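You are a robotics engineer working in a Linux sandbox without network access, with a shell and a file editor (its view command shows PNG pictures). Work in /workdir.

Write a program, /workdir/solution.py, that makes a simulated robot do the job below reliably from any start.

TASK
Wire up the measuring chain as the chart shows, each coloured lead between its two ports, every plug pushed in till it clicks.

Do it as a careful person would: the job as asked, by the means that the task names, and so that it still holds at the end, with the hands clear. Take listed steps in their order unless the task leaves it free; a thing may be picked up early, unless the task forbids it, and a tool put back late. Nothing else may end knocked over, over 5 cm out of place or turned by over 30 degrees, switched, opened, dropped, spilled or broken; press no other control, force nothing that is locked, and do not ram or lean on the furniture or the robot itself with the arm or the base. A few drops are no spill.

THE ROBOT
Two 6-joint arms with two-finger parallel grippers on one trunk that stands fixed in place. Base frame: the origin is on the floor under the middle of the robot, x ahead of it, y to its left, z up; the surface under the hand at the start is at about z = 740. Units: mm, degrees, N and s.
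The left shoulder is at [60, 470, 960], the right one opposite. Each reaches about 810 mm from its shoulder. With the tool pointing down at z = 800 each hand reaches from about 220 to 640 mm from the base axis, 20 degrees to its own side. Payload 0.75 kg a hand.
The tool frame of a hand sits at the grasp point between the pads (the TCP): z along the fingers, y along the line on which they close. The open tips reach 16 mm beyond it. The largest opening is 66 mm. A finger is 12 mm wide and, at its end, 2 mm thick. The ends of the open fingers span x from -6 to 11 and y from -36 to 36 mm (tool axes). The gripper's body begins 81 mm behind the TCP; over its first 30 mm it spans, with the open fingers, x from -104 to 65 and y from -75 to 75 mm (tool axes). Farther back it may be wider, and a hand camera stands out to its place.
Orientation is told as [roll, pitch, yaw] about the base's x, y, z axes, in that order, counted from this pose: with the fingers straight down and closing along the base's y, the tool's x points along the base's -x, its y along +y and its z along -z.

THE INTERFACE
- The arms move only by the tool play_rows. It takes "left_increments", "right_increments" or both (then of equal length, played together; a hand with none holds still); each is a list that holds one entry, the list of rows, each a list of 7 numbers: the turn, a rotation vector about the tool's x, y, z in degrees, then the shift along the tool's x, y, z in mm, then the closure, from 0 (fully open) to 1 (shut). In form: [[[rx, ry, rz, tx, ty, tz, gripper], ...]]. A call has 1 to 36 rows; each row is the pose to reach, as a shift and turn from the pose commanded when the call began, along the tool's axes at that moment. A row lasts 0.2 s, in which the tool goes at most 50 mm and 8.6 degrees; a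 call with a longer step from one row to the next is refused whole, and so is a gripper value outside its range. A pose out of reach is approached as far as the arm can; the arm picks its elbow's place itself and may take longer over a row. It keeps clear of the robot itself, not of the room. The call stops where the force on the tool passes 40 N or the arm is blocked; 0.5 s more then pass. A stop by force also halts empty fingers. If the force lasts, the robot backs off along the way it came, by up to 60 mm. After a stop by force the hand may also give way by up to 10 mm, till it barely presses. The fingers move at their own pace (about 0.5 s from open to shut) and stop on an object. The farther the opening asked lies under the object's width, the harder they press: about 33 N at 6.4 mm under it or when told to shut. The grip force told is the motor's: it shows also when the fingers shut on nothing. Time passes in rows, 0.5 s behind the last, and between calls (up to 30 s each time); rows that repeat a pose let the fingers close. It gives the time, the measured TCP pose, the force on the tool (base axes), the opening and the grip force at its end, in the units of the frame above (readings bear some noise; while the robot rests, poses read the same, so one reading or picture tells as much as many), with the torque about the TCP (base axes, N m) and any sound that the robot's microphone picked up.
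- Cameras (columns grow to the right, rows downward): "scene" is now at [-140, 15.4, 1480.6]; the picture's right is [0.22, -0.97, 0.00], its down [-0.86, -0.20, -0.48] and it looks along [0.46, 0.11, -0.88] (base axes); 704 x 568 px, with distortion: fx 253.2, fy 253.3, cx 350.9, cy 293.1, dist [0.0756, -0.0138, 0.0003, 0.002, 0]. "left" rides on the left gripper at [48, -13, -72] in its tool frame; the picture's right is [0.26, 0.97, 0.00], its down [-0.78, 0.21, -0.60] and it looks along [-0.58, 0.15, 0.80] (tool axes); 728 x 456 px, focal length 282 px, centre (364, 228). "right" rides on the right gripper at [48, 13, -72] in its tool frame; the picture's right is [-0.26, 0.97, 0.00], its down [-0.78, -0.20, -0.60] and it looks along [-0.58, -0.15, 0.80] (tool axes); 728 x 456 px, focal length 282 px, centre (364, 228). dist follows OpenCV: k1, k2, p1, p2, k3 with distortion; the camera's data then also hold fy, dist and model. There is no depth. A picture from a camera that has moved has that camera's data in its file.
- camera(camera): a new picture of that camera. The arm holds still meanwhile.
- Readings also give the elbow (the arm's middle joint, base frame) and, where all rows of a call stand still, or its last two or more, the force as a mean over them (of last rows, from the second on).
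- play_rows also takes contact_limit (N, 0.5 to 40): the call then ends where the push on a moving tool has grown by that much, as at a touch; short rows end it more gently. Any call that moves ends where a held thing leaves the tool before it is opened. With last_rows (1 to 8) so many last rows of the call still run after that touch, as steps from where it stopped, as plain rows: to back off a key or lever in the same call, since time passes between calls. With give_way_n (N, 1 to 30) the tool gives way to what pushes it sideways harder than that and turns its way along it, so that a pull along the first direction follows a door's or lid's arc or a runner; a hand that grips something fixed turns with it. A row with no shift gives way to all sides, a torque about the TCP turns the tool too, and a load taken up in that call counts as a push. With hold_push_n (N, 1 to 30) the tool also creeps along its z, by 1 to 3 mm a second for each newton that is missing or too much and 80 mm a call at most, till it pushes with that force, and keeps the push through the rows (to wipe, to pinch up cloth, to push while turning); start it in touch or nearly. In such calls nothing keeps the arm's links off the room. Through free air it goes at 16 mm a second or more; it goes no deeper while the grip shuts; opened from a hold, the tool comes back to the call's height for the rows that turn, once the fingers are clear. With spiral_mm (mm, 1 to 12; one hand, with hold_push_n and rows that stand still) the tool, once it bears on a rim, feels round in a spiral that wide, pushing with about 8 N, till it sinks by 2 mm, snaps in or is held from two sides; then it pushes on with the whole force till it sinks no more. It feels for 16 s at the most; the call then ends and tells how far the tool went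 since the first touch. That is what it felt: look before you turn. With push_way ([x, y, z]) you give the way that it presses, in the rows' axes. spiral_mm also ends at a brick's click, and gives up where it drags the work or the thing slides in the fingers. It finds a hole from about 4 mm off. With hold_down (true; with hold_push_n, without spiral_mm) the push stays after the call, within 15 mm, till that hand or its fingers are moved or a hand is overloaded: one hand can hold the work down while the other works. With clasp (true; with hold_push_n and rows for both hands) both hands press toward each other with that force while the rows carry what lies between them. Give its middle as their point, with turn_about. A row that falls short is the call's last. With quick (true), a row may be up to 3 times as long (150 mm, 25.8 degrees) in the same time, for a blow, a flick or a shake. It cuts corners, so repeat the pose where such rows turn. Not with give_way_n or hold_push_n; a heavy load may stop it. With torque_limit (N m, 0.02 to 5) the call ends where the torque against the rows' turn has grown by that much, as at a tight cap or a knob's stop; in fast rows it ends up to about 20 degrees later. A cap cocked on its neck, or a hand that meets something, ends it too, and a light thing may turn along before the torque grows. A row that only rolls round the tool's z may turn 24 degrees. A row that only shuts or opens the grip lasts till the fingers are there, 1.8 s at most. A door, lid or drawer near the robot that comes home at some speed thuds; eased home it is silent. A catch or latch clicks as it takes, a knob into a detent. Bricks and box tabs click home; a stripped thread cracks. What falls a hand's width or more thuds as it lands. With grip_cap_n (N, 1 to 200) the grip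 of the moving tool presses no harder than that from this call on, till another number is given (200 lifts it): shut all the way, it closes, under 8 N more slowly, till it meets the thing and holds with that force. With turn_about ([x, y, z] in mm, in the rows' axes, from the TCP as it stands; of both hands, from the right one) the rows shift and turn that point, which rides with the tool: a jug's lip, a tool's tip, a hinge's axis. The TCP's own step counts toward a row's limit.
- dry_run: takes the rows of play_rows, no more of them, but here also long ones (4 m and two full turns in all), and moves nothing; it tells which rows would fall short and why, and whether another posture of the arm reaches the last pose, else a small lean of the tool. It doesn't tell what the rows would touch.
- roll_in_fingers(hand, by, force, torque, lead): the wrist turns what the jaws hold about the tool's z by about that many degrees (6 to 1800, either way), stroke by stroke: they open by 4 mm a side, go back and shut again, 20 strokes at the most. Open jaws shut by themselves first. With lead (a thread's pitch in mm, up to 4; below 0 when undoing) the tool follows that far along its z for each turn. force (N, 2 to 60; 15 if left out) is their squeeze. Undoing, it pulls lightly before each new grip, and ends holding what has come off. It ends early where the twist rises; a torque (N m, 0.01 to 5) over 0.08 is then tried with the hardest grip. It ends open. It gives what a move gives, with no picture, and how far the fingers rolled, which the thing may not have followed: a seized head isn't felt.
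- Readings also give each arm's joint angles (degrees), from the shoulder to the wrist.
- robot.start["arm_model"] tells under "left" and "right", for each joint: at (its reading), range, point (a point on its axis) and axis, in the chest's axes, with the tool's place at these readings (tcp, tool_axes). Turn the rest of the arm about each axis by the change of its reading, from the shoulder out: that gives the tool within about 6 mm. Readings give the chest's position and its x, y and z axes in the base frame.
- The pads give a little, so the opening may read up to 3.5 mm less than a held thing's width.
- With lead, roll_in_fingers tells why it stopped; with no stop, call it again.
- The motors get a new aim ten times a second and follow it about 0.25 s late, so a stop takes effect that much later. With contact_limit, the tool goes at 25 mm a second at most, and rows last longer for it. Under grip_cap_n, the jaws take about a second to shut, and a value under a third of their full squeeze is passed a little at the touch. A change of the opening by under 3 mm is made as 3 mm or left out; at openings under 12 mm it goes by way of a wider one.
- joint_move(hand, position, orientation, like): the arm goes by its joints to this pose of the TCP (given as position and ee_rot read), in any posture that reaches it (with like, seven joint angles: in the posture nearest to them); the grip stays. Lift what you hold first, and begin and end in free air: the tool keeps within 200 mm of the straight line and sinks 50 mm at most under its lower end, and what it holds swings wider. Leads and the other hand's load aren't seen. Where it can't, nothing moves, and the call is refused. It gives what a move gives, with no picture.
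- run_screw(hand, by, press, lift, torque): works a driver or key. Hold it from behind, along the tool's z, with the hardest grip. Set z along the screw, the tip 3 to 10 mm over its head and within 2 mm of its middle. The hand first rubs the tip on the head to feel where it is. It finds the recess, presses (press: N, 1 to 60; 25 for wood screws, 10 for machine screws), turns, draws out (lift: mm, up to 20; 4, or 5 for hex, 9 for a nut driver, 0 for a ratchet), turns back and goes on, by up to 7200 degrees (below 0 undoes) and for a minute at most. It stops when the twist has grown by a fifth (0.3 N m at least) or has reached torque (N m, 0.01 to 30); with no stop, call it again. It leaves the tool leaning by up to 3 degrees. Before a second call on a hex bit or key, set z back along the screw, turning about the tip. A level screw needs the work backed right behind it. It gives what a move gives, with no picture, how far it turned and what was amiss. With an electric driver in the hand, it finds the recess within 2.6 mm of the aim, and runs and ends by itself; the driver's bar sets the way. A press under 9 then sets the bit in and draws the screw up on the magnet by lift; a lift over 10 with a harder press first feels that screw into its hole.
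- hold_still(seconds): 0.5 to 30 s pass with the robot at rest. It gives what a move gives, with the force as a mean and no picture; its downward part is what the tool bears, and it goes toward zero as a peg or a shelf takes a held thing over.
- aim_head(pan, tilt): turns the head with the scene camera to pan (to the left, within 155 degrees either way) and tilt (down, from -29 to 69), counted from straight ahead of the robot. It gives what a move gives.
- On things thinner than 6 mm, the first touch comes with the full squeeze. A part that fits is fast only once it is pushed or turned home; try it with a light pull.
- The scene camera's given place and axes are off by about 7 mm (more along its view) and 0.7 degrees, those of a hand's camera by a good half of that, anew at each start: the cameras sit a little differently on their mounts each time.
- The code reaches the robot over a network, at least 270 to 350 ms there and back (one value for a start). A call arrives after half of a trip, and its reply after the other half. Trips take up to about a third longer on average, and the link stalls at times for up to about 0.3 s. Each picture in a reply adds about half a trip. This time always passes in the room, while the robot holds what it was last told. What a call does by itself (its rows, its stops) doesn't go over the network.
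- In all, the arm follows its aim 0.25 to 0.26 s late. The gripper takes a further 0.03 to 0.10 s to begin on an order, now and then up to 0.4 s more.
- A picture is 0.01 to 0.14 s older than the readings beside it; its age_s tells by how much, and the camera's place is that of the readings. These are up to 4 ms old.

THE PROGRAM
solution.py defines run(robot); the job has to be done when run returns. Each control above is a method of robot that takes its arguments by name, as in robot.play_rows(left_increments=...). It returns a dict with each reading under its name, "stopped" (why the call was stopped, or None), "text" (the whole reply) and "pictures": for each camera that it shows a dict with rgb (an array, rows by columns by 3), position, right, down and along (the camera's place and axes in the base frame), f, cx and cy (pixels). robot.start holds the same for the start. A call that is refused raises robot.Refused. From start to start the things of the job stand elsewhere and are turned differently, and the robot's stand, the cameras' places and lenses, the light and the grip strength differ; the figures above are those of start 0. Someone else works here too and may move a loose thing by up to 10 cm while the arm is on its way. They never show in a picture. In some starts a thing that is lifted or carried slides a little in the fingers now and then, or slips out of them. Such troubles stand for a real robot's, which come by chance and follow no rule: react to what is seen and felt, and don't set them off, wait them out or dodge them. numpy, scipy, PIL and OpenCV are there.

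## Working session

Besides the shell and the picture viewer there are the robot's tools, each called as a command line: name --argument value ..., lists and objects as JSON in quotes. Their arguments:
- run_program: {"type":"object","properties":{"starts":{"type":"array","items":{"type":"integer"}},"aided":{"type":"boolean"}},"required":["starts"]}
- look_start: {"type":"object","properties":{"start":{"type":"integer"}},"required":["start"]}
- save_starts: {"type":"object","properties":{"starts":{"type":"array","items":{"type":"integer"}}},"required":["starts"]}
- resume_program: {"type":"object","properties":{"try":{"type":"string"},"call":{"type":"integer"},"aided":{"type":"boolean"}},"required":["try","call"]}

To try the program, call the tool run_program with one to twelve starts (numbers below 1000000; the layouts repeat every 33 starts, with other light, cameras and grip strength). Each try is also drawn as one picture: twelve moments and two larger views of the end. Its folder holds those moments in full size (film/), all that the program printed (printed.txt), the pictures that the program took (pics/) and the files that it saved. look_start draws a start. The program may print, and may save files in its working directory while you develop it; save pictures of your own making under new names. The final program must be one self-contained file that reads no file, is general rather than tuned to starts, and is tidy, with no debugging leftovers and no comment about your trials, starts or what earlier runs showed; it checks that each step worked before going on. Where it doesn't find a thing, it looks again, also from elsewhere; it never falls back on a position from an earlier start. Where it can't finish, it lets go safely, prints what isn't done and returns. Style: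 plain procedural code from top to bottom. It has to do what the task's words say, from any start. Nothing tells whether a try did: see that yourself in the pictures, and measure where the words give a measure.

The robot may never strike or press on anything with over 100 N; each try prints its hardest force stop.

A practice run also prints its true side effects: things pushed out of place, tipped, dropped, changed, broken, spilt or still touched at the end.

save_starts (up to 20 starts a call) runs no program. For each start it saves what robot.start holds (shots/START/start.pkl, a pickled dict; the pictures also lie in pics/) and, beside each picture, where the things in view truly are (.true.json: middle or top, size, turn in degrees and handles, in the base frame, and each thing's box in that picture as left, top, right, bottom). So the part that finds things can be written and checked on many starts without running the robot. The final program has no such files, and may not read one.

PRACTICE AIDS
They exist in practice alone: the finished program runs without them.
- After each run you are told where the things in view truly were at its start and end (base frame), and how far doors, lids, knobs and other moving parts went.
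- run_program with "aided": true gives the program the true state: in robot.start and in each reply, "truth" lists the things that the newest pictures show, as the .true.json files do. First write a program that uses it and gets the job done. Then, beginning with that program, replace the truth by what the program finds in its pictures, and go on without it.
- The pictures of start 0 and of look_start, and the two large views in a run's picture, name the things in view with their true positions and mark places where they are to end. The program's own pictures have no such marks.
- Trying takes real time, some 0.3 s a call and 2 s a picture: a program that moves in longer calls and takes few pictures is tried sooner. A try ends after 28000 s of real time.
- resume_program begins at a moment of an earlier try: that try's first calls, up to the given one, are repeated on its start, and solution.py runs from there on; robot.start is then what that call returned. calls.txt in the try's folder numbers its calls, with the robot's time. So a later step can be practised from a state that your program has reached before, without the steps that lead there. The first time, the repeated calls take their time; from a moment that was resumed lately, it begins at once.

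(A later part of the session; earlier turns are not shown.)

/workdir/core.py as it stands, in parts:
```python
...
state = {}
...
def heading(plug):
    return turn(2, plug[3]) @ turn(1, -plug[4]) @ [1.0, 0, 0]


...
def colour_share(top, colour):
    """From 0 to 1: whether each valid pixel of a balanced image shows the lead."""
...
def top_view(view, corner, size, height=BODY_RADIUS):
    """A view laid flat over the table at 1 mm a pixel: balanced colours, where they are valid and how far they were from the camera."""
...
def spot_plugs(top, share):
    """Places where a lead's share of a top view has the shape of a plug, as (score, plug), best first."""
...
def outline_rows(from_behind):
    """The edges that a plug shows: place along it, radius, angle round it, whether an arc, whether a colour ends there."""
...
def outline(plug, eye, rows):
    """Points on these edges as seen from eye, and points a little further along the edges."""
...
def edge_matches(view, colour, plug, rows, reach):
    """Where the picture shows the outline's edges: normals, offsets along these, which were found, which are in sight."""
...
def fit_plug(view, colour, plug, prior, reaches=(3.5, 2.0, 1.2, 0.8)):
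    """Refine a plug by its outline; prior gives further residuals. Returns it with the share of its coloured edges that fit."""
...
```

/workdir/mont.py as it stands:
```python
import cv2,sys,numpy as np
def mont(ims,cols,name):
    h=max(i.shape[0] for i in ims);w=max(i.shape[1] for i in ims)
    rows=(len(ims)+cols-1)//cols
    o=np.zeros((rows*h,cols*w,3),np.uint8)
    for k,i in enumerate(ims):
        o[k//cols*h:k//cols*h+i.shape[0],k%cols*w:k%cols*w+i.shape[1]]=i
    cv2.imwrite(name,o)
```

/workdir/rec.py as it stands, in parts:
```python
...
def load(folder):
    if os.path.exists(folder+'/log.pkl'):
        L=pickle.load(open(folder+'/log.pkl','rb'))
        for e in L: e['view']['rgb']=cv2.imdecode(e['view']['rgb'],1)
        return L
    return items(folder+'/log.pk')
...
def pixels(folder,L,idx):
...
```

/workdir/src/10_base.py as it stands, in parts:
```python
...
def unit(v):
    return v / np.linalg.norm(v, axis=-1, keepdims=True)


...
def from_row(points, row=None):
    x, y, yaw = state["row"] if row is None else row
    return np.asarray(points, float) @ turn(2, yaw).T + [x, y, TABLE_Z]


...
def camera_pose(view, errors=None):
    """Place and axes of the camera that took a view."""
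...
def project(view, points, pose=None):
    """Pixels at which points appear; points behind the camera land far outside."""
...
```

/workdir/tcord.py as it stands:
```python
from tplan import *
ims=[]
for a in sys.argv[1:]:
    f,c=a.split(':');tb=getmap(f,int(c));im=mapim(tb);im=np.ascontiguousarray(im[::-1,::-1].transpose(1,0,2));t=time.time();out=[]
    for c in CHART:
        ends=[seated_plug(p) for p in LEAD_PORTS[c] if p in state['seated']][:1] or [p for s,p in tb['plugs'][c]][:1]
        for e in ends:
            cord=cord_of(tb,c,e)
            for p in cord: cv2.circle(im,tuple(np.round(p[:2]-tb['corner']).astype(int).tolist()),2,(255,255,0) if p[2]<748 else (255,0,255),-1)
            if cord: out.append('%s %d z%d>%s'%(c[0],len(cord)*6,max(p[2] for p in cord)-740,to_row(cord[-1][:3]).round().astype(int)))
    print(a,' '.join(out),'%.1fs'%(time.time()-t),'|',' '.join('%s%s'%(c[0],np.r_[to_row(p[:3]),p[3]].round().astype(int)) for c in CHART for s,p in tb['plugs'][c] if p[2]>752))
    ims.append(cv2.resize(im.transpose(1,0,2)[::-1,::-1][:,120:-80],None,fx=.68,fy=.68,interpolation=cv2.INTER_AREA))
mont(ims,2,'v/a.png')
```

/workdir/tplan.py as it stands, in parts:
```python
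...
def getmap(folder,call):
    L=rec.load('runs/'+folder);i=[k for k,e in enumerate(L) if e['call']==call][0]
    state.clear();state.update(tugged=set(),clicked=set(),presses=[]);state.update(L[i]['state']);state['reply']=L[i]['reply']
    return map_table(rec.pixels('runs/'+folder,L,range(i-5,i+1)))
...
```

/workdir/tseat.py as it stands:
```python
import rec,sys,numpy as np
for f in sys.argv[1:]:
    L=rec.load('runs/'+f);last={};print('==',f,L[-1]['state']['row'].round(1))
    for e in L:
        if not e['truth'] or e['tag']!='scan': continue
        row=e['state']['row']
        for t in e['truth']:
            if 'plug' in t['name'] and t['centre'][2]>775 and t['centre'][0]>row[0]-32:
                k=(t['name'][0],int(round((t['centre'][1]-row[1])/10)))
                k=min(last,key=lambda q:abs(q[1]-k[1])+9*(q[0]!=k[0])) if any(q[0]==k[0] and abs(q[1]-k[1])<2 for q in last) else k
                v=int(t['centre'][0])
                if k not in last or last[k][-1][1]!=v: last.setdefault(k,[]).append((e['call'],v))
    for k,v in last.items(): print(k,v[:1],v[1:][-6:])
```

```bash
cd /workdir && python3 tr.py 028_start8 028_start9 028_start11 028_start12 028_start13 028_start14 028_start15 028_start16 028_start17 028_start18 028_start20 028_start21 | grep -v ' p[3-5] ok$' ; python3 tseat.py 028_start12
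```

```text
== 028_start8
@193 y2 R P(-181,-256,90) l30 $3.1 >(-100,200,81) sh
@279 g8 L P(-71,374,89) t-25 l30 $4.0 >(-140,0,-79) sh
@362 w10 R C(-43,-83,457) l0 $5.0 36.9>(-120,-325,-99) w3.5 sh
@413 w7 R C(-149,-128,481) l20 $5.4 90.9>(-180,-250,81) w4.2 sh
 p7X  pressed 10 [1, 2, 3, 4, 5, 6, 7, 8, 9, 10] set()
  inport green 8 0.61
== 028_start9
@130 y2 R P(-242,-199,47) l0 $3.7 >(-160,0,-20) sh
@274 g8 L P(-70,317,83) l15 r-8 $4.2 >(-180,-25,-60) sh
@328 g3 R C(-193,123,420) l20 $5.6 72.9>(-200,175,60) w3.9 sh
@380 r4 L P(-182,253,38) l32 $0.5 p2 ok
 p7X  pressed 8 [1, 2, 3, 4, 5, 6, 7, 8, 9, 10] set()

== 028_start11
@70 y2 R P(-205,-147,80) l15 $2.5 >(-200,0,60) sh
@272 g8 L P(-65,322,72) l30 $3.9 >(-200,-100,-60) sh

== 028_start12
@130 y2 R P(-207,-142,65) l15 $2.4 >(-160,0,61) sh
@272 g8 L P(-54,326,79) t-25 l30 $4.5 >(-200,-175,-79) sh
@357 r4 L P(-167,291,91) l32 $0.5 p7X caughtF NOFIT FAIL
@426 r1 L C(-96,184,350) l0 $5.4 72.9>(-120,375,-79) w3.6 #434FORCE FAIL
@448 r1 L P(-61,240,53) t-25 l30 $3.3 >(-80,300,41) sh
@470 r1 L C(-72,219,399) l20 $4.6 36.9>(-120,350,101) w4.0 sh
@493 r1 L P(-94,287,88) l32 $1.2 p6 ok
 p7X  pressed 4 [1, 2, 3, 4, 5, 6, 7, 8, 9, 10] set()

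== 028_start13
@192 g8 L P(-41,264,68) l15 r-8 $4.4 >(-200,0,-60) sh
@276 y2 R P(-209,-206,71) l30 $3.8 >(-200,200,80) sh
@328 y5 R C(-220,61,625) l0 $6.1 54.9>(-160,25,120) w3.8 sh
@383 w10 R P(-47,-13,57) t25 l0 r-15 $5.3 >(-120,-300,-100) sh
@438 w7 R C(-72,-41,402) l20 $4.7 36.9>(-120,25,120) w3.8 #446left FAIL
 p7X  pressed 2 [1, 2, 3, 4, 5, 6, 7, 8, 9] {10}
 p7X  pressed 10 [1, 2, 3, 4, 5, 6, 7, 8, 9, 10] set()

== 028_start14
@133 y2 R C(-217,-217,435) l0 $5.6 54.9>(-100,0,-60) w3.7 sh
@337 g8 L P(-41,288,63) l15 r-8 $4.2 >(-180,-25,-60) sh
@389 g3 L C(-77,215,411) l20 $5.1 54.9>(-120,250,40) w3.4 sh
 p7X  pressed 8 [1, 2, 3, 4, 5, 6, 7, 8, 9, 10] set()

== 028_start15
@100 r1 L P(-212,274,82) t155 l30 $3.5 >(-140,325,60) sh
@154 y2 R P(-176,-175,111) l15 $4.6 >(-160,75,60) sh
@176 y2 L P(-166,48,71) l14 r-7 $1.6 p7 ok
@239 w10 R C(-123,-67,619) l20 $4.5 36.9>(-120,-200,-80) w4.1 sh
@293 w7 R C(-153,29,455) l20 $5.0 36.9>(-140,-200,-80) w3.2 sh
@344 b9 R C(-102,29,455) l20 $5.2 54.9>(-140,-200,100) w3.7 sh
@397 b6 R C(-84,-215,423) l0 $4.8 36.9>(-120,-25,100) w4.1 sh
@447 g8 L P(-46,291,90) t-25 l15 r-8 $4.9 >(-140,-25,-60) sh
@468 g8 R P(-140,-15,271) l32 $0.8 NOFIT FAIL
@492 g8 R C(-87,-158,668) l20 $4.6 36.9>(-120,-275,-80) w2.7 sh
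@513 g8 R P(-121,-269,279) l32 $0.8 FAIL
@535 g8 R C(-82,-163,680) l20 $4.6 36.9>(-120,-275,-80) w2.7 sh
@596 g3 L C(-80,206,422) l20 $4.9 36.9>(-80,275,40) w3.7 sh
 p7X  pressed 8 [1, 2, 3, 4, 5, 6, 7, 8] {9, 10}
 p7X  pressed 9 [1, 2, 3, 4, 5, 6, 7, 8, 9] {10}
 p7X  pressed 10 [1, 2, 3, 4, 5, 6, 7, 8, 9, 10] set()

== 028_start16
@130 y2 R P(-204,-171,60) l0 $2.7 >(-160,50,60) sh
@305 w7 R C(-55,-66,399) l20 $4.7 54.9>(-120,-25,20) w3.6 sh
@355 g8 L C(-32,355,445) t-140 l40 $9.6 36.9>(-140,425,120) w3.4 sh
@377 g8 L P(-126,420,117) l15 $3.1 >(-160,0,-80) sh
 p7X  pressed 10 [1, 2, 3, 4, 5, 6, 7, 8, 9, 10] set()

== 028_start17
@197 y2 R P(-215,-213,79) l15 $3.3 >(-200,125,60) sh
@367 g8 L C(-91,291,432) l20 $5.1 36.9>(-140,0,-80) w3.5 sh
@389 g8 R P(-140,21,268) l14 $0.8 p6 ok
  inport blue 9 0.65 p7X  pressed 3 [1, 2, 3, 4, 5, 6, 7, 8, 9, 10] set()
  inport blue 9 0.65
== 028_start18
@70 y2 R P(-234,-190,74) l0 $3.9 >(-200,125,59) sh
@271 g8 L P(-64,324,76) t-25 l30 $4.0 >(-120,0,-81) sh

== 028_start20
@70 y2 R P(-194,-195,86) l0 $3.0 >(-200,125,61) sh
@121 y5 R C(-167,49,647) l0 $5.3 54.9>(-200,50,-59) w3.7 sh
@174 w10 R P(-48,-40,110) l0 $2.8 >(-100,-275,-99) sh
@319 g8 L P(-53,311,80) t-25 l30 $4.0 >(-180,-25,-79) sh
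@369 g3 L C(-132,181,430) l20 $4.7 36.9>(-80,125,-59) w3.4 sh
@450 r1 L P(-180,372,103) l32 $0.8 FAIL
 p7X  pressed 2 [1, 2, 3, 5, 6, 7, 9, 10] {8, 4}
 p7X  pressed 4 [1, 2, 3, 4, 5, 6, 7, 9, 10] {8}
 p7X  pressed 8 [1, 2, 3, 4, 5, 6, 7, 8, 9, 10] set()

== 028_start21
@129 y2 R C(-224,-231,433) l0 $4.9 36.9>(-180,50,60) w3.8 sh
@278 g8 L P(-109,284,96) l15 $3.2 >(-140,-25,-80) sh

== 028_start12 [492.4  26.6   0.9]
('b', -25) [(90, 480)] [(232, 479)]
('b', -5) [(120, 479)] []
('y', 23) [(172, 480)] [(438, 479), (460, 478)]
('y', 3) [(201, 480)] [(416, 479)]
('w', -33) [(232, 479)] []
('w', -11) [(262, 480)] []
('g', -19) [(316, 479)] []
('g', 17) [(347, 480)] []
('r', 9) [(416, 480)] [(549, 479)]
('r', 31) [(517, 479)] []
```

```bash
cd /workdir && sed -n '/^@357/,/^@448/p' runs/028_start12/trace.txt | grep -v '^@ order' | cut -c1-330; echo; sed -n '/^@468/,/^@535/p' runs/028_start15/trace.txt | grep -v '^@ order'| cut -c1-230; echo; sed -n '/^@450/,/^@5[0-9][0-9] t/p' runs/028_start20/trace.txt | grep -v '^@ order'| cut -c1-230 | head -20; python3 tcord.py 028_start12:357 028_start12:426 028_start12:448 028_start12:470 028_start15:468 028_start15:513 028_start20:450 028_start13:438
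```

```text
@357 t=827 map 0.8s r[-167  291   91]1.9 r[-206  282   93]1.8
GRIP 0.2s ('red', 4, 'left', 'r7', '[-167  291   91]', 'turn', 0, 'lean', 32, 'roll', 0, 0, 'op 26 cost 0.5', False)
  @360 again [  0.7  -2.6  -0.1   2.7 -13.8]
  @362 run_in [0.5 0.7 0.2] [-0.1  0.6 -0.1  0.3 -0.2 -0.5]
  @364 take 13.5 29.5 [-0.8  0.   0.5]
  @366 refit ('[-1.4  0.2  6. ]', '[  0.2 -17.6]') rings ['[ 0.  -1.4  3.5]']
  @367 run_in [-1.1 -0.6 -0. ] [ 0.3  0.4 -0.2  0.6 -0.1 -0.4]
  @376 push False 7 depths [ 3.2  3.7 -4. ] [ 5.3  5.7 -4.2] [20.1 11.2  5.3] [25.7 13.4  3.5] [28.6 13.3  1.8] [29.4  8.7  0.1] [29.3  5.7 -0.1] [28.7  4.6 -0.5]
  @378 caught False
  @380 refit None rings []
  -> failed [2, 3, 5, 6, 7, 8, 9, 10]
@395 t=914 map 1.3s r[-53 235  69]2.0 r[-62  59 296]1.7
GRIP 1.0s ('red', 4, 'left', 'r7', '[-62  59 296]', 'turn', 0, 'lean', 20, 'roll', 0, 0, 'op 20 cost 3.2', False)
  @398 again [-0.1 -1.   0.6 -2.5  3.8]
  @400 run_in [-1.3 -0.3  0. ] [-0.1  0.4  0.4  0.4 -0.3 -0.2]
  @402 take 13.5 28.8 [-0.9  0.  -0.4]
  @404 refit ('[ 0.7  0.  -0.7]', '[0.7 3.9]') rings ['[ 0.   0.1 -0.4]']
  @405 run_in [-1.3 -0.3 -0.6] [ 0.3  0.4 -0.3  0.4 -0.1 -0.2]
  @412 push True 5 depths [ 4.6  1.2 -3.1] [ 5.9  1.5 -1.3] [8.2 1.7 0.2] [10.3  1.9  0.7]* [10.7  1.8  0.6] [10.3  0.5  1. ]
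  -> seated [2, 3, 4, 5, 6, 7, 8, 9, 10]
@426 t=984 map 1.3s r[-51 225  70]2.0 r[-56  90  80]1.6
GRIP 1.0s ('red', 1, 'left', 'r3', '[-96 184 350]', 'turn', 0, 'lean', 0, 'roll', 0, None, 'op 17 cost 5.4', (72.9, '[-120  375  -79]'))
  @429 again [0. 0. 0. 0. 0.]
  @431 run_in [-0.9 -0.5  0.1] [-0.1  0.4  0.6  0.6 -0.4 -0.5]
  @433 take 3.6 28.8 [-1.  -0.  -1.2]
   # 434 play_rows ['stopped in row 12 (left hand): the force on the tool passed its limit at 44 N (the readings are from after the']
  -> failed [2, 3, 4, 5, 6, 7, 8, 9, 10]
@448 t=1029 map 1.3s r[-61 240  53]2.0 r[-38  82 202]1.4

@468 t=1127 map 0.8s g[-140  -15  271]2.0 g[-28 301  16]1.9
GRIP 0.2s ('green', 8, 'right', 'r7', '[-140  -15  271]', 'turn', 0, 'lean', 32, 'roll', 0, -12, 'op 26 cost 0.8', False)
  @471 again [ -1.   -0.    2.7   9.  -26.4]
  @474 run_in [0.7 0.  0.1] [-0.1  0.   0.4  0.6 -0.3  0.2]
  @476 take 13.6 32.7 [ 0.1 -0.  -0.8]
  @478 refit None rings []
  -> failed [1, 2, 4, 5, 6, 7, 9, 10]
@492 t=1183 map 1.0s g[-44 266  58]2.0 g[ -68 -188  309]1.9
GRIP 1.1s ('green', 8, 'right', 'r3', '[ -87 -158  668]', 'turn', 0, 'lean', 20, 'roll', 0, None, 'op 17 cost 4.6', (36.9, '[-120 -275  -80]'))
  @495 again [-2.3 -1.9  0.   0.   0. ]
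  @496 run_in [0.6 0.4 0.9] [-0.3  0.4  0.5  0.2 -0.1  0. ]
  @498 take 2.7 32.4 [ 0.5 -0.   0. ]
  -> shifted [1, 2, 4, 5, 6, 7, 9, 10]
@513 t=1228 map 0.9s g[-121 -269  279]2.0 g[-63 243  68]1.9
GRIP 0.2s ('green', 8, 'right', 'r7', '[-121 -269  279]', 'turn', 0, 'lean', 32, 'roll', 0, -12, 'op 26 cost 0.8', False)
  @516 again [ -0.7   0.5   1.2   2.9 -26.7]
  @517 run_in [ 1.6 -0.1  0.6] [-0.1  0.4  0.5  0.1  0.   0.2]
  @519 take 13.6 33.2 [ 1.9  0.  -0.2]
  @521 refit ('[-4.6  0.6  1.8]', '[ 1.2 23.4]') rings []
  -> failed [1, 2, 4, 5, 6, 7, 9, 10]
@535 t=1277 map 0.8s g[-59 241  70]1.9 g[ -61 -191  300]1.9

@450 t=1041 map 1.0s r[-180  372  103]1.9
GRIP 0.2s ('red', 1, 'left', 'r7', '[-180  372  103]', 'turn', 0, 'lean', 32, 'roll', 0, 12, 'op 26 cost 0.8', False)
  @453 again [  2.1   0.4  -2.9   5.6 -35.1]
  @454 run_in [ 0.1 -1.9  1.8] [-0.2  0.7 -0.4  0.2  0.1 -0.2]
  @456 take 13.6 30.1 [-1.3 -0.   0.4]
  -> failed [2, 3, 4, 5, 6, 7, 8, 9, 10]
@470 t=1083 map 0.9s r[-179  376  106]2.0
GRIP 0.2s ('red', 1, 'left', 'r7', '[-179  376  106]', 'turn', 0, 'lean', 20, 'roll', 0, 12, 'op 26 cost 2.0', False)
  @473 again [ 0.  -2.3  1.7  0.4  4.7]
  @475 run_in [ 1.  -0.6  0.8] [-0.1  0.5  0.4  0.5  0.1 -0.5]
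  @477 take 13.6 29.8 [0.1 0.  1.5]
  @479 refit ('[-0.7  0.5  0.9]', '[1.2 1.9]') rings ['[ 0.  -0.2 -0.4]']
  @481 run_in [-0.6 -0.5 -0.6] [ 0.4  0.7 -0.9  0.2  0.6  0.4]
  @486 push True 3 depths [ 7.   1.2 -0.7] [10.   1.7  0.6]* [10.6  1.7  0.3] [10.7  1.   0.4]
  -> seated [1, 2, 3, 4, 5, 6, 7, 8, 9, 10]
  @504 run_in [-0.6 -0.2 -0.4] [-0.2  0.4  0.3  0.4 -0.2 -0.2]
  @506 take 13.6 29.9 [0.2 0.  0.7]
  @507 refit ('[-4.4  0.1  0.6]', '[ 0.  -5.6]') rings []
  @515 push False 7 depths [ 9.9 -0.5  2.3] [10.1 -0.2  1.8] [10.4  0.6  0.9] [10.6  0.8  0.8] [10.9  0.8  0.8] [12.5  1.1  0.5] [12.8  1.1  0.4] [12.2  0.1  1. ]
  -> pressed 2 [1, 2, 3, 5, 6, 7, 9, 10] {8, 4}
028_start12:357 r 270 z14>[-268  173    3] y 402 z42>[-15  35  17] g 564 z49>[ -25 -188   50] b 408 z43>[ -16 -224   32] w 210 z42>[  -8 -189    8] 1.9s | r[-167  291   13   91]
028_start12:426 r 462 z42>[-47 229  15] y 384 z43>[-32  42  44] g 564 z50>[ -26 -186   50] b 390 z52>[ -26 -247   52] w 204 z42>[  -9 -188    9] 2.1s | r[-56  90  38  80]
028_start12:448 r 462 z59>[-54 241   9] y 408 z44>[-13  38  14] g 564 z43>[ -23 -183   43] b 420 z42>[ -13 -216   20] w 210 z42>[  -6 -184    4] 1.9s | 
028_start12:470 r 474 z67>[-49 256   6] y 408 z45>[-15  35  18] g 564 z55>[ -28 -188   56] b 390 z52>[ -26 -249   52] w 210 z42>[  -6 -186    3] 2.1s | r[-64 242  32  53]
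028_start15:468 r 444 z42>[-25  94  36] y 390 z42>[-29  36  40] g 252 z35>[-261  182    3] b 408 z50>[ -15 -228   28] w 438 z64>[ -32 -318   64] 2.0s | g[-140  -15   13  271]
028_start15:513 r 432 z42>[-29 101  39] y 384 z43>[-32  42  44] g 582 z42>[-65 253  12] b 294 z42>[ -20 -243   36] w 246 z43>[-22 -94  40] 2.1s | g[-121 -269   15  279]
028_start20:450 r 456 z42>[-185  388    3] y 384 z42>[-31  36  41] g 582 z42>[ -17 -163   30] b 390 z44>[ -24 -246   44] w 438 z51>[ -28 -319   51] 2.3s | r[-180  372   16  103]
028_start13:438 r 444 z42>[-25  93  34] y 294 z41>[-54  14  30] g 78 z57>[-110  158   57] b 390 z43>[ -27 -231   37] w 456 z41>[-37 -11   3] 1.7s | 
```

View /workdir/v/a.png

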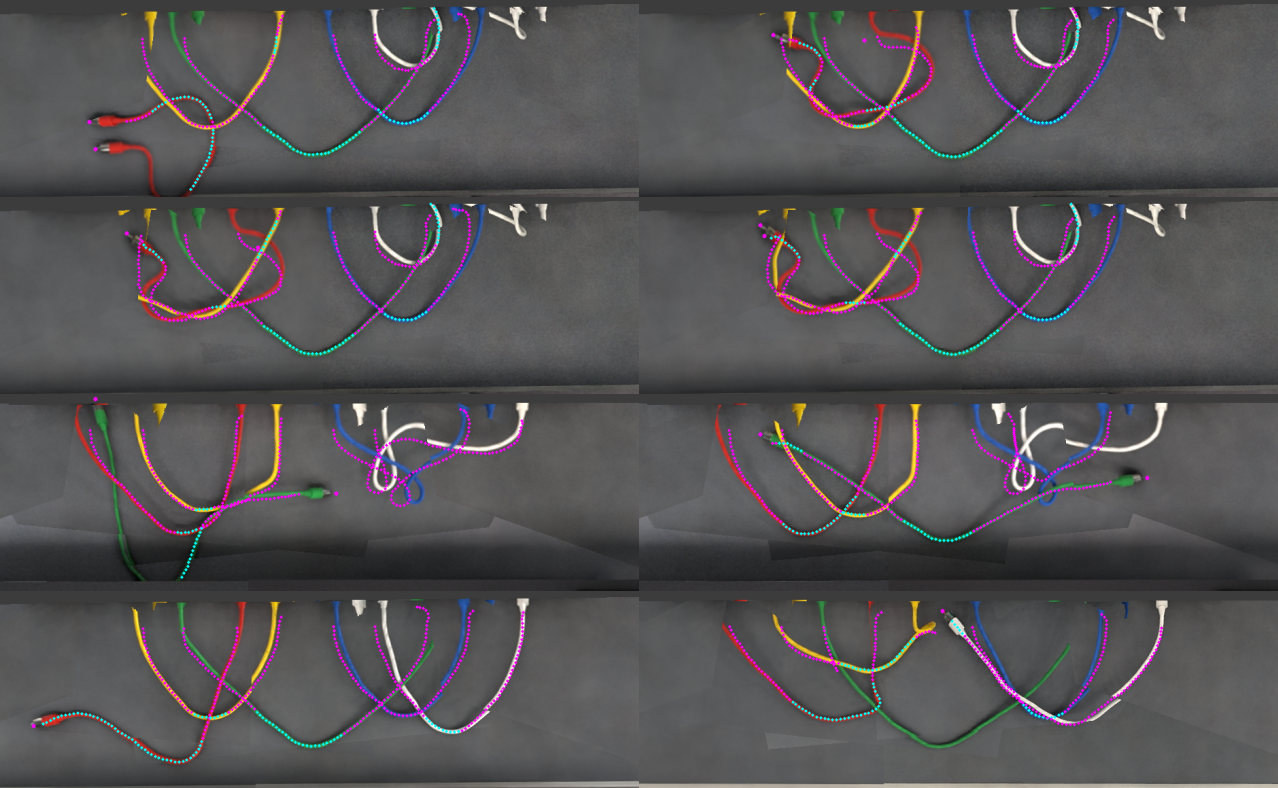

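```bash
cd /workdir && cat > traise.py <<'E'
from tplan import *
import re,glob
for f in sorted(glob.glob('runs/028_*')):
    L=rec.load(f);T=open(f+'/trace.txt').read()
    for m in re.finditer(r"@(\d+) t=\d+ map.*\n(?:@ order.*\n)?GRIP \S+ \('(\w+)', \d+, '\w+', 'r7', '\[(.*?)\]'.*\n  @(\d+) again (.*)",T):
        e=[e for e in L if e['call']==int(m[4])][0];state.clear();state.update(e['state']);xy=from_row([*map(float,m[3].split()[:2]),0])
        t=min((t for t in e['truth'] if t['name']==m[2]+' coaxial plug'),key=lambda t:np.linalg.norm(t['centre'][:2]-xy[:2]))
        d=[float(x) for x in m[5].strip('[]').split()] if m[5]!='None' else [0]*5
        if abs(d[4])>7 or t['tilt']<82 or t['centre'][2]>749 or m[5]=='None':
            r=re.search(r'refit (.*?) rings',T[m.end():m.end()+400])
            print(f[9:],m[1],m[4],m[2],'truth z',t['centre'][2],'tilt',t['tilt'],'again',m[5],r and r[1])
E
python3 traise.py
```

```text
start12 357 360 red truth z 748.0 tilt 90 again [  0.7  -2.6  -0.1   2.7 -13.8] ('[-1.4  0.2  6. ]', '[  0.2 -17.6]')
start13 408 411 white truth z 751.0 tilt 76 again [-0.4 -0.5  1.6  2.2 -6.5] ('[-0.2 -0.2 -1.2]', '[-0.7  4.9]')
start14 359 362 green truth z 750.0 tilt 80 again [-0.5 -1.2  0.9  3.4 -3.7] ('[ 0.8 -0.3 -2.2]', '[-0.7  5.9]')
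start14 411 414 green truth z 752.0 tilt 73 again [ 0.6  1.7 -2.2 -4.9 -9.7] ('[ 1.   0.6 -2.3]', '[0.7 6.4]')
start15 468 471 green truth z 754.0 tilt 61 again [ -1.   -0.    2.7   9.  -26.4] None
start15 513 516 green truth z 754.0 tilt 58 again [ -0.7   0.5   1.2   2.9 -26.7] ('[-4.6  0.6  1.8]', '[ 1.2 23.4]')
start15 556 559 green truth z 755.0 tilt 58 again [ -0.9   0.4   1.6   2.9 -27.2] ('[-2.   0.1 -1.7]', '[ 0.2 -9.6]')
start15 617 620 green truth z 750.0 tilt 82 again [-0.4  1.   0.8 -4.1 -4. ] ('[-0.9  0.3  1.2]', '[0.  1.4]')
start17 389 392 green truth z 751.0 tilt 75 again [-1.5 -1.3 -0.2  4.1 -5. ] ('[-0.6  0.  -2.1]', '[-0.7  6.9]')
start20 450 453 red truth z 748.0 tilt 90 again [  2.1   0.4  -2.9   5.6 -35.1] None
start8 246 249 yellow truth z 748.0 tilt 90 again [ 1.4  1.4 -0.1 -1.6 -7.7] ('[-0.7 -0.4  3.5]', '[-0.7 -8.6]')
start9 213 216 white truth z 750.0 tilt 78 again [-1.5  2.   2.7 -3.7 -7.8] ('[0.3 0.1 0. ]', '[ 0.  -4.6]')
```

```bash
cd /workdir && cat > mkhover.py <<'E'
from tplan import *
import re,glob,pickle
out=[]
for f in sorted(glob.glob('runs/028_*'))+['runs/027_start6','runs/027_start7']:
    L=rec.load(f);T=open(f+'/trace.txt').read()
    for m in re.finditer(r"@(\d+) t=\d+ map.*\n(?:@ order.*\n)?GRIP \S+ \('(\w+)', \d+, '\w+', 'r7', '\[(.*?)\]'.*\n  @(\d+) again (.*)",T):
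        i=[k for k,e in enumerate(L) if e['call']==int(m[4])][0];e=L[i];state.clear();state.update(e['state']);xy=from_row([*map(float,m[3].split()[:2]),0])
        t=min((t for t in e['truth'] if t['name']==m[2]+' coaxial plug'),key=lambda t:np.linalg.norm(t['centre'][:2]-xy[:2]))
        d=[float(x) for x in m[5].strip('[]').split()] if m[5]!='None' else [0]*5
        odd=abs(d[4])>7 or t['tilt']<84 or t['centre'][2]>749 or m[5]=='None'
        target=np.array([*xy[:2],747.4,float(m[3].split()[2]),0])
        if odd:
            tb=getmap(f[5:],int(m[1]));P=[p for s,p in tb['plugs'][m[2]]]
            if P: target=min(P,key=lambda p:np.linalg.norm(p[:2]-xy[:2]))
        out.append(dict(name=f[5:]+':'+m[4],state=e['state'],view=rec.pixels(f,L,[i])[0],colour=m[2],target=target,truth=t,odd=odd))
pickle.dump(out,open('/tmp/hov.pkl','wb'));print(len(out))
E
python3 mkhover.py && cat > thyp.py <<'E'
from tplan import *
import pickle
H=pickle.load(open('/tmp/hov.pkl','rb'))
def quality(view,colour,plug):
    pose=camera_pose(view);rows=outline_rows(unit(plug[:3]-pose[0])@heading(plug)>.5)
    n,o,f,s=edge_matches(view,colour,plug,rows,.8);m=np.abs(np.sum(project(view,outline(plug,pose[0],rows)[0],pose)*n,axis=1)-o)
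    return np.sum(f*np.maximum(1-(m/1.5)**2,0))/max(s.sum(),15)
for k,h in enumerate(H):
    if not (h['odd'] or k%14==0): continue
    state.clear();state.update(h['state']);v,c,t=h['view'],h['colour'],h['target'];eye=camera_pose(v)[0];s='%s %s T z%d p%d | map z%d |'%(h['name'][2:],c[0],h['truth']['centre'][2]-740,90-h['truth']['tilt'],t[2]-740)
    for z,p,sp in ((7.4,0,1),(max(t[2]-740,12),0,3.5),(max(t[2]-740,14),-25,3.5)):
        top=top_view(v,t[:2]-60,(121,121),z);S=[q for _,q in spot_plugs(top,colour_share(top,c))]
        if not S: s+=' -- ;';continue
        q=min(S,key=lambda q:np.linalg.norm(q[:2]-t[:2]));q[3]=t[3] if abs((q[3]-t[3]+180)%360-180)<25 else q[3];q[4]=p
        r,fit=fit_plug(v,c,q,lambda x:(x-q)/[8,8,1.5*sp,15,3*sp]);s+=' d%d z%.0f p%d f%.2f q%.2f ;'%(np.linalg.norm(r[:2]-t[:2]),r[2]-740,r[4],fit,quality(v,c,r))
    print(s)
E
python3 thyp.py
```

```text
184
8_start11:73 y T z8 p0 | map z7 | d0 z9 p-1 f1.00 q0.82 ; d1 z12 p-24 f1.00 q0.72 ; d0 z12 p-29 f0.87 q0.65 ;
8_start12:133 y T z8 p0 | map z7 | d1 z8 p0 f1.00 q0.90 ; d0 z11 p-20 f1.00 q0.75 ; d0 z13 p-24 f1.00 q0.71 ;
8_start12:360 r T z8 p0 | map z12 | d0 z10 p-8 f1.00 q0.78 ; d2 z12 p-19 f0.94 q0.74 ; d1 z14 p-39 f0.84 q0.70 ;
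8_start13:132 b T z8 p2 | map z7 | d1 z6 p0 f1.00 q0.97 ; d1 z9 p-28 f0.87 q0.63 ; d0 z10 p-28 f0.87 q0.62 ;
8_start13:411 w T z11 p14 | map z8 | d0 z11 p-11 f0.94 q0.72 ; d1 z15 p-38 f0.61 q0.41 ; d0 z16 p-45 f0.58 q0.60 ;
8_start13:463 w T z9 p7 | map z7 | d0 z9 p-5 f1.00 q0.84 ; d0 z10 p-7 f1.00 q0.84 ; d0 z13 p-29 f0.84 q0.55 ;
8_start14:188 y T z9 p7 | map z7 | d0 z9 p-6 f1.00 q0.87 ; d2 z14 p-32 f0.84 q0.63 ; d2 z12 p-39 f0.77 q0.73 ;
8_start14:362 g T z10 p10 | map z7 | d1 z9 p-6 f1.00 q0.93 ; d0 z11 p-8 f1.00 q0.91 ; d1 z14 p-33 f0.84 q0.63 ;
8_start14:414 g T z12 p17 | map z13 | d3 z9 p-13 f1.00 q0.92 ; d1 z12 p-16 f1.00 q0.94 ; d0 z13 p-19 f0.87 q0.76 ;
8_start15:211 y T z9 p7 | map z7 | d1 z10 p-5 f1.00 q0.93 ; d4 z14 p-21 f0.94 q0.74 ; d3 z16 p-37 f0.87 q0.76 ;
8_start15:264 w T z8 p2 | map z7 | d1 z10 p-10 f0.94 q0.65 ; d2 z13 p-24 f0.90 q0.64 ; d1 z12 p-40 f0.81 q0.72 ;
8_start15:471 g T z14 p29 | map z12 | d7 z8 p-12 f0.74 q0.48 ; d0 z16 p-27 f0.90 q0.86 ; d1 z18 p-31 f0.87 q0.66 ;
8_start15:516 g T z14 p32 | map z15 | d9 z7 p-14 f0.94 q0.58 ; d1 z17 p-30 f0.87 q0.85 ; d1 z17 p-30 f0.87 q0.84 ;
8_start15:559 g T z15 p32 | map z14 | d6 z6 p-9 f1.00 q0.64 ; d0 z16 p-29 f1.00 q0.91 ; d1 z17 p-30 f0.97 q0.88 ;
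8_start15:620 g T z10 p8 | map z7 | d0 z9 p-6 f1.00 q0.95 ; d1 z12 p-18 f0.90 q0.71 ; d0 z12 p-28 f0.87 q0.59 ;
8_start16:216 b T z7 p0 | map z7 | d1 z7 p-1 f1.00 q0.87 ; d1 z9 p-25 f0.97 q0.75 ; d1 z9 p-34 f0.87 q0.63 ;
8_start17:280 w T z7 p0 | map z7 | d0 z8 p-1 f1.00 q0.82 ; d1 z10 p-12 f1.00 q0.70 ; d1 z11 p-25 f0.84 q0.58 ;
8_start17:392 g T z11 p15 | map z7 | d1 z9 p-11 f1.00 q0.92 ; d0 z10 p-12 f1.00 q0.93 ; d0 z14 p-43 f0.87 q0.65 ;
8_start18:296 g T z9 p8 | map z7 | d1 z9 p-5 f1.00 q0.89 ; d2 z12 p-17 f0.94 q0.72 ; d0 z14 p-37 f0.87 q0.68 ;
8_start18:355 r T z8 p0 | map z7 | d0 z9 p-16 f0.97 q0.67 ; d0 z11 p-26 f0.90 q0.64 ; d2 z12 p-41 f0.74 q0.66 ;
8_start20:453 r T z8 p0 | map z16 | d1 z10 p-8 f1.00 q0.76 ; d2 z13 p-18 f0.87 q0.70 ; d2 z13 p-31 f0.87 q0.63 ;
8_start8:106 r T z8 p0 | map z7 | d0 z8 p-6 f1.00 q0.73 ; d0 z11 p-32 f0.74 q0.52 ; d5 z8 p-41 f0.68 q0.58 ;
8_start8:249 y T z8 p0 | map z7 | d1 z8 p-8 f1.00 q0.79 ; d2 z8 p-11 f1.00 q0.77 ; d2 z8 p-25 f0.87 q0.65 ;
8_start9:154 y T z8 p0 | map z7 | d1 z9 p-9 f1.00 q0.78 ; d0 z11 p-16 f1.00 q0.77 ; d1 z11 p-28 f0.87 q0.70 ;
8_start9:216 w T z10 p12 | map z7 | d21 z8 p-2 f0.45 q0.40 ; d24 z9 p-23 f0.76 q0.55 ; d2 z14 p-40 f0.81 q0.53 ;
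7_start6:215 g T z8 p0 | map z7 | d1 z8 p-9 f0.97 q0.68 ; d1 z11 p-30 f0.87 q0.71 ; d2 z11 p-33 f0.84 q0.72 ;
7_start6:402 w T z12 p18 | map z14 | d0 z12 p-13 f1.00 q0.73 ; d2 z15 p-18 f1.00 q0.87 ; d3 z19 p-32 f0.87 q0.66 ;
7_start6:515 y T z42 p0 | map z55 | -- ; -- ; -- ;
7_start6:532 y T z-46 p51 | map z55 | d36 z7 p-2 f0.23 q0.25 ; -- ; -- ;
7_start6:550 y T z42 p-1 | map z49 | d18 z7 p-2 f0.31 q0.32 ; -- ; -- ;
7_start6:568 y T z42 p-1 | map z47 | d11 z7 p1 f0.41 q0.36 ; -- ; -- ;
7_start6:586 y T z42 p-1 | map z48 | -- ; -- ; -- ;
7_start6:626 y T z8 p0 | map z52 | d36 z6 p2 f0.38 q0.36 ; d29 z24 p-14 f0.68 q0.52 ; d11 z40 p-10 f0.52 q0.44 ;
7_start7:123 b T z8 p0 | map z7 | d0 z8 p-8 f1.00 q0.76 ; d1 z10 p-29 f0.65 q0.54 ; d2 z10 p-36 f0.81 q0.69 ;
7_start7:383 g T z36 p-9 | map z37 | d10 z8 p-2 f0.34 q0.27 ; d7 z33 p-33 f0.68 q0.51 ; d9 z33 p-39 f0.45 q0.46 ;
7_start7:400 g T z36 p-9 | map z37 | d4 z8 p0 f0.31 q0.26 ; d2 z34 p-22 f0.86 q0.58 ; d5 z34 p-49 f0.68 q0.45 ;
7_start7:417 g T z36 p-9 | map z36 | d22 z7 p3 f0.38 q0.26 ; d4 z33 p2 f0.62 q0.53 ; d1 z32 p-24 f0.55 q0.42 ;
7_start7:434 g T z34 p-7 | map z37 | d15 z7 p0 f0.28 q0.21 ; d4 z32 p-8 f0.81 q0.57 ; d3 z36 p-31 f0.55 q0.49 ;
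7_start7:451 g T z35 p-8 | map z36 | d7 z8 p0 f0.45 q0.34 ; d1 z33 p-3 f0.96 q0.75 ; d4 z33 p-16 f0.82 q0.56 ;
7_start7:468 g T z35 p-8 | map z36 | d30 z8 p0 f0.21 q0.17 ; d1 z34 p-10 f0.93 q0.56 ; d4 z33 p-19 f0.83 q0.62 ;
7_start7:508 g T z11 p14 | map z7 | d1 z9 p-10 f1.00 q0.87 ; d1 z12 p-13 f1.00 q0.87 ; d1 z14 p-33 f0.87 q0.69 ;
7_start7:561 g T z8 p1 | map z7 | d0 z8 p-4 f1.00 q0.81 ; d1 z10 p-18 f0.97 q0.78 ; d1 z11 p-39 f0.87 q0.73 ;
7_start7:1157 y T z9 p-8 | map z7 | d1 z9 p-16 f0.97 q0.75 ; d1 z12 p-19 f0.97 q0.73 ; d1 z12 p-30 f0.84 q0.74 ;
```

```bash
cd /workdir && python3 - <<'E'
from tplan import *
ims=[]
for f,cs in (('028_start12',(360,366,380)),('028_start15',(471,478,521))):
    L=rec.load('runs/'+f)
    for c in cs:
        i=[k for k,e in enumerate(L) if e['call']==c][0];v=rec.pixels('runs/'+f,L,[i])[0];ims.append(v['rgb'][:330,150:580,::-1])
        print(f,c,[(t['centre'],t['tilt']) for t in L[i]['truth'] if t['name']==('red' if '12' in f else 'green')+' coaxial plug'],L[i]['state']['goal'][v['camera']].round())
mont(ims,3,'v/a.png')
E
```

```text
028_start12 360 [([288.0, 307.0, 748.0], 90), ([328.0, 316.0, 748.0], 90)] [321. 310. 807.  91.  32.   0.]
028_start12 366 [([289.0, 307.0, 748.0], 90), ([446.0, 114.0, 781.0], 108)] [424. 119. 792.   1.  50.   0.]
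028_start12 380 [([294.0, 307.0, 748.0], 90), ([434.0, 115.0, 790.0], 180)] [423. 118. 798.   1.  32.   0.]
028_start15 471 [([421.0, 221.0, 747.0], 90), ([304.0, -98.0, 754.0], 61)] [306. -88. 807. 271.  32.   0.]
028_start15 478 [([402.0, 190.0, 748.0], 90), ([391.0, -251.0, 784.0], 89)] [ 379. -248.  790.  360.   60.  -12.]
028_start15 521 [([386.0, 166.0, 748.0], 90), ([392.0, -251.0, 785.0], 88)] [ 380. -248.  791.  360.   62.  -12.]
```

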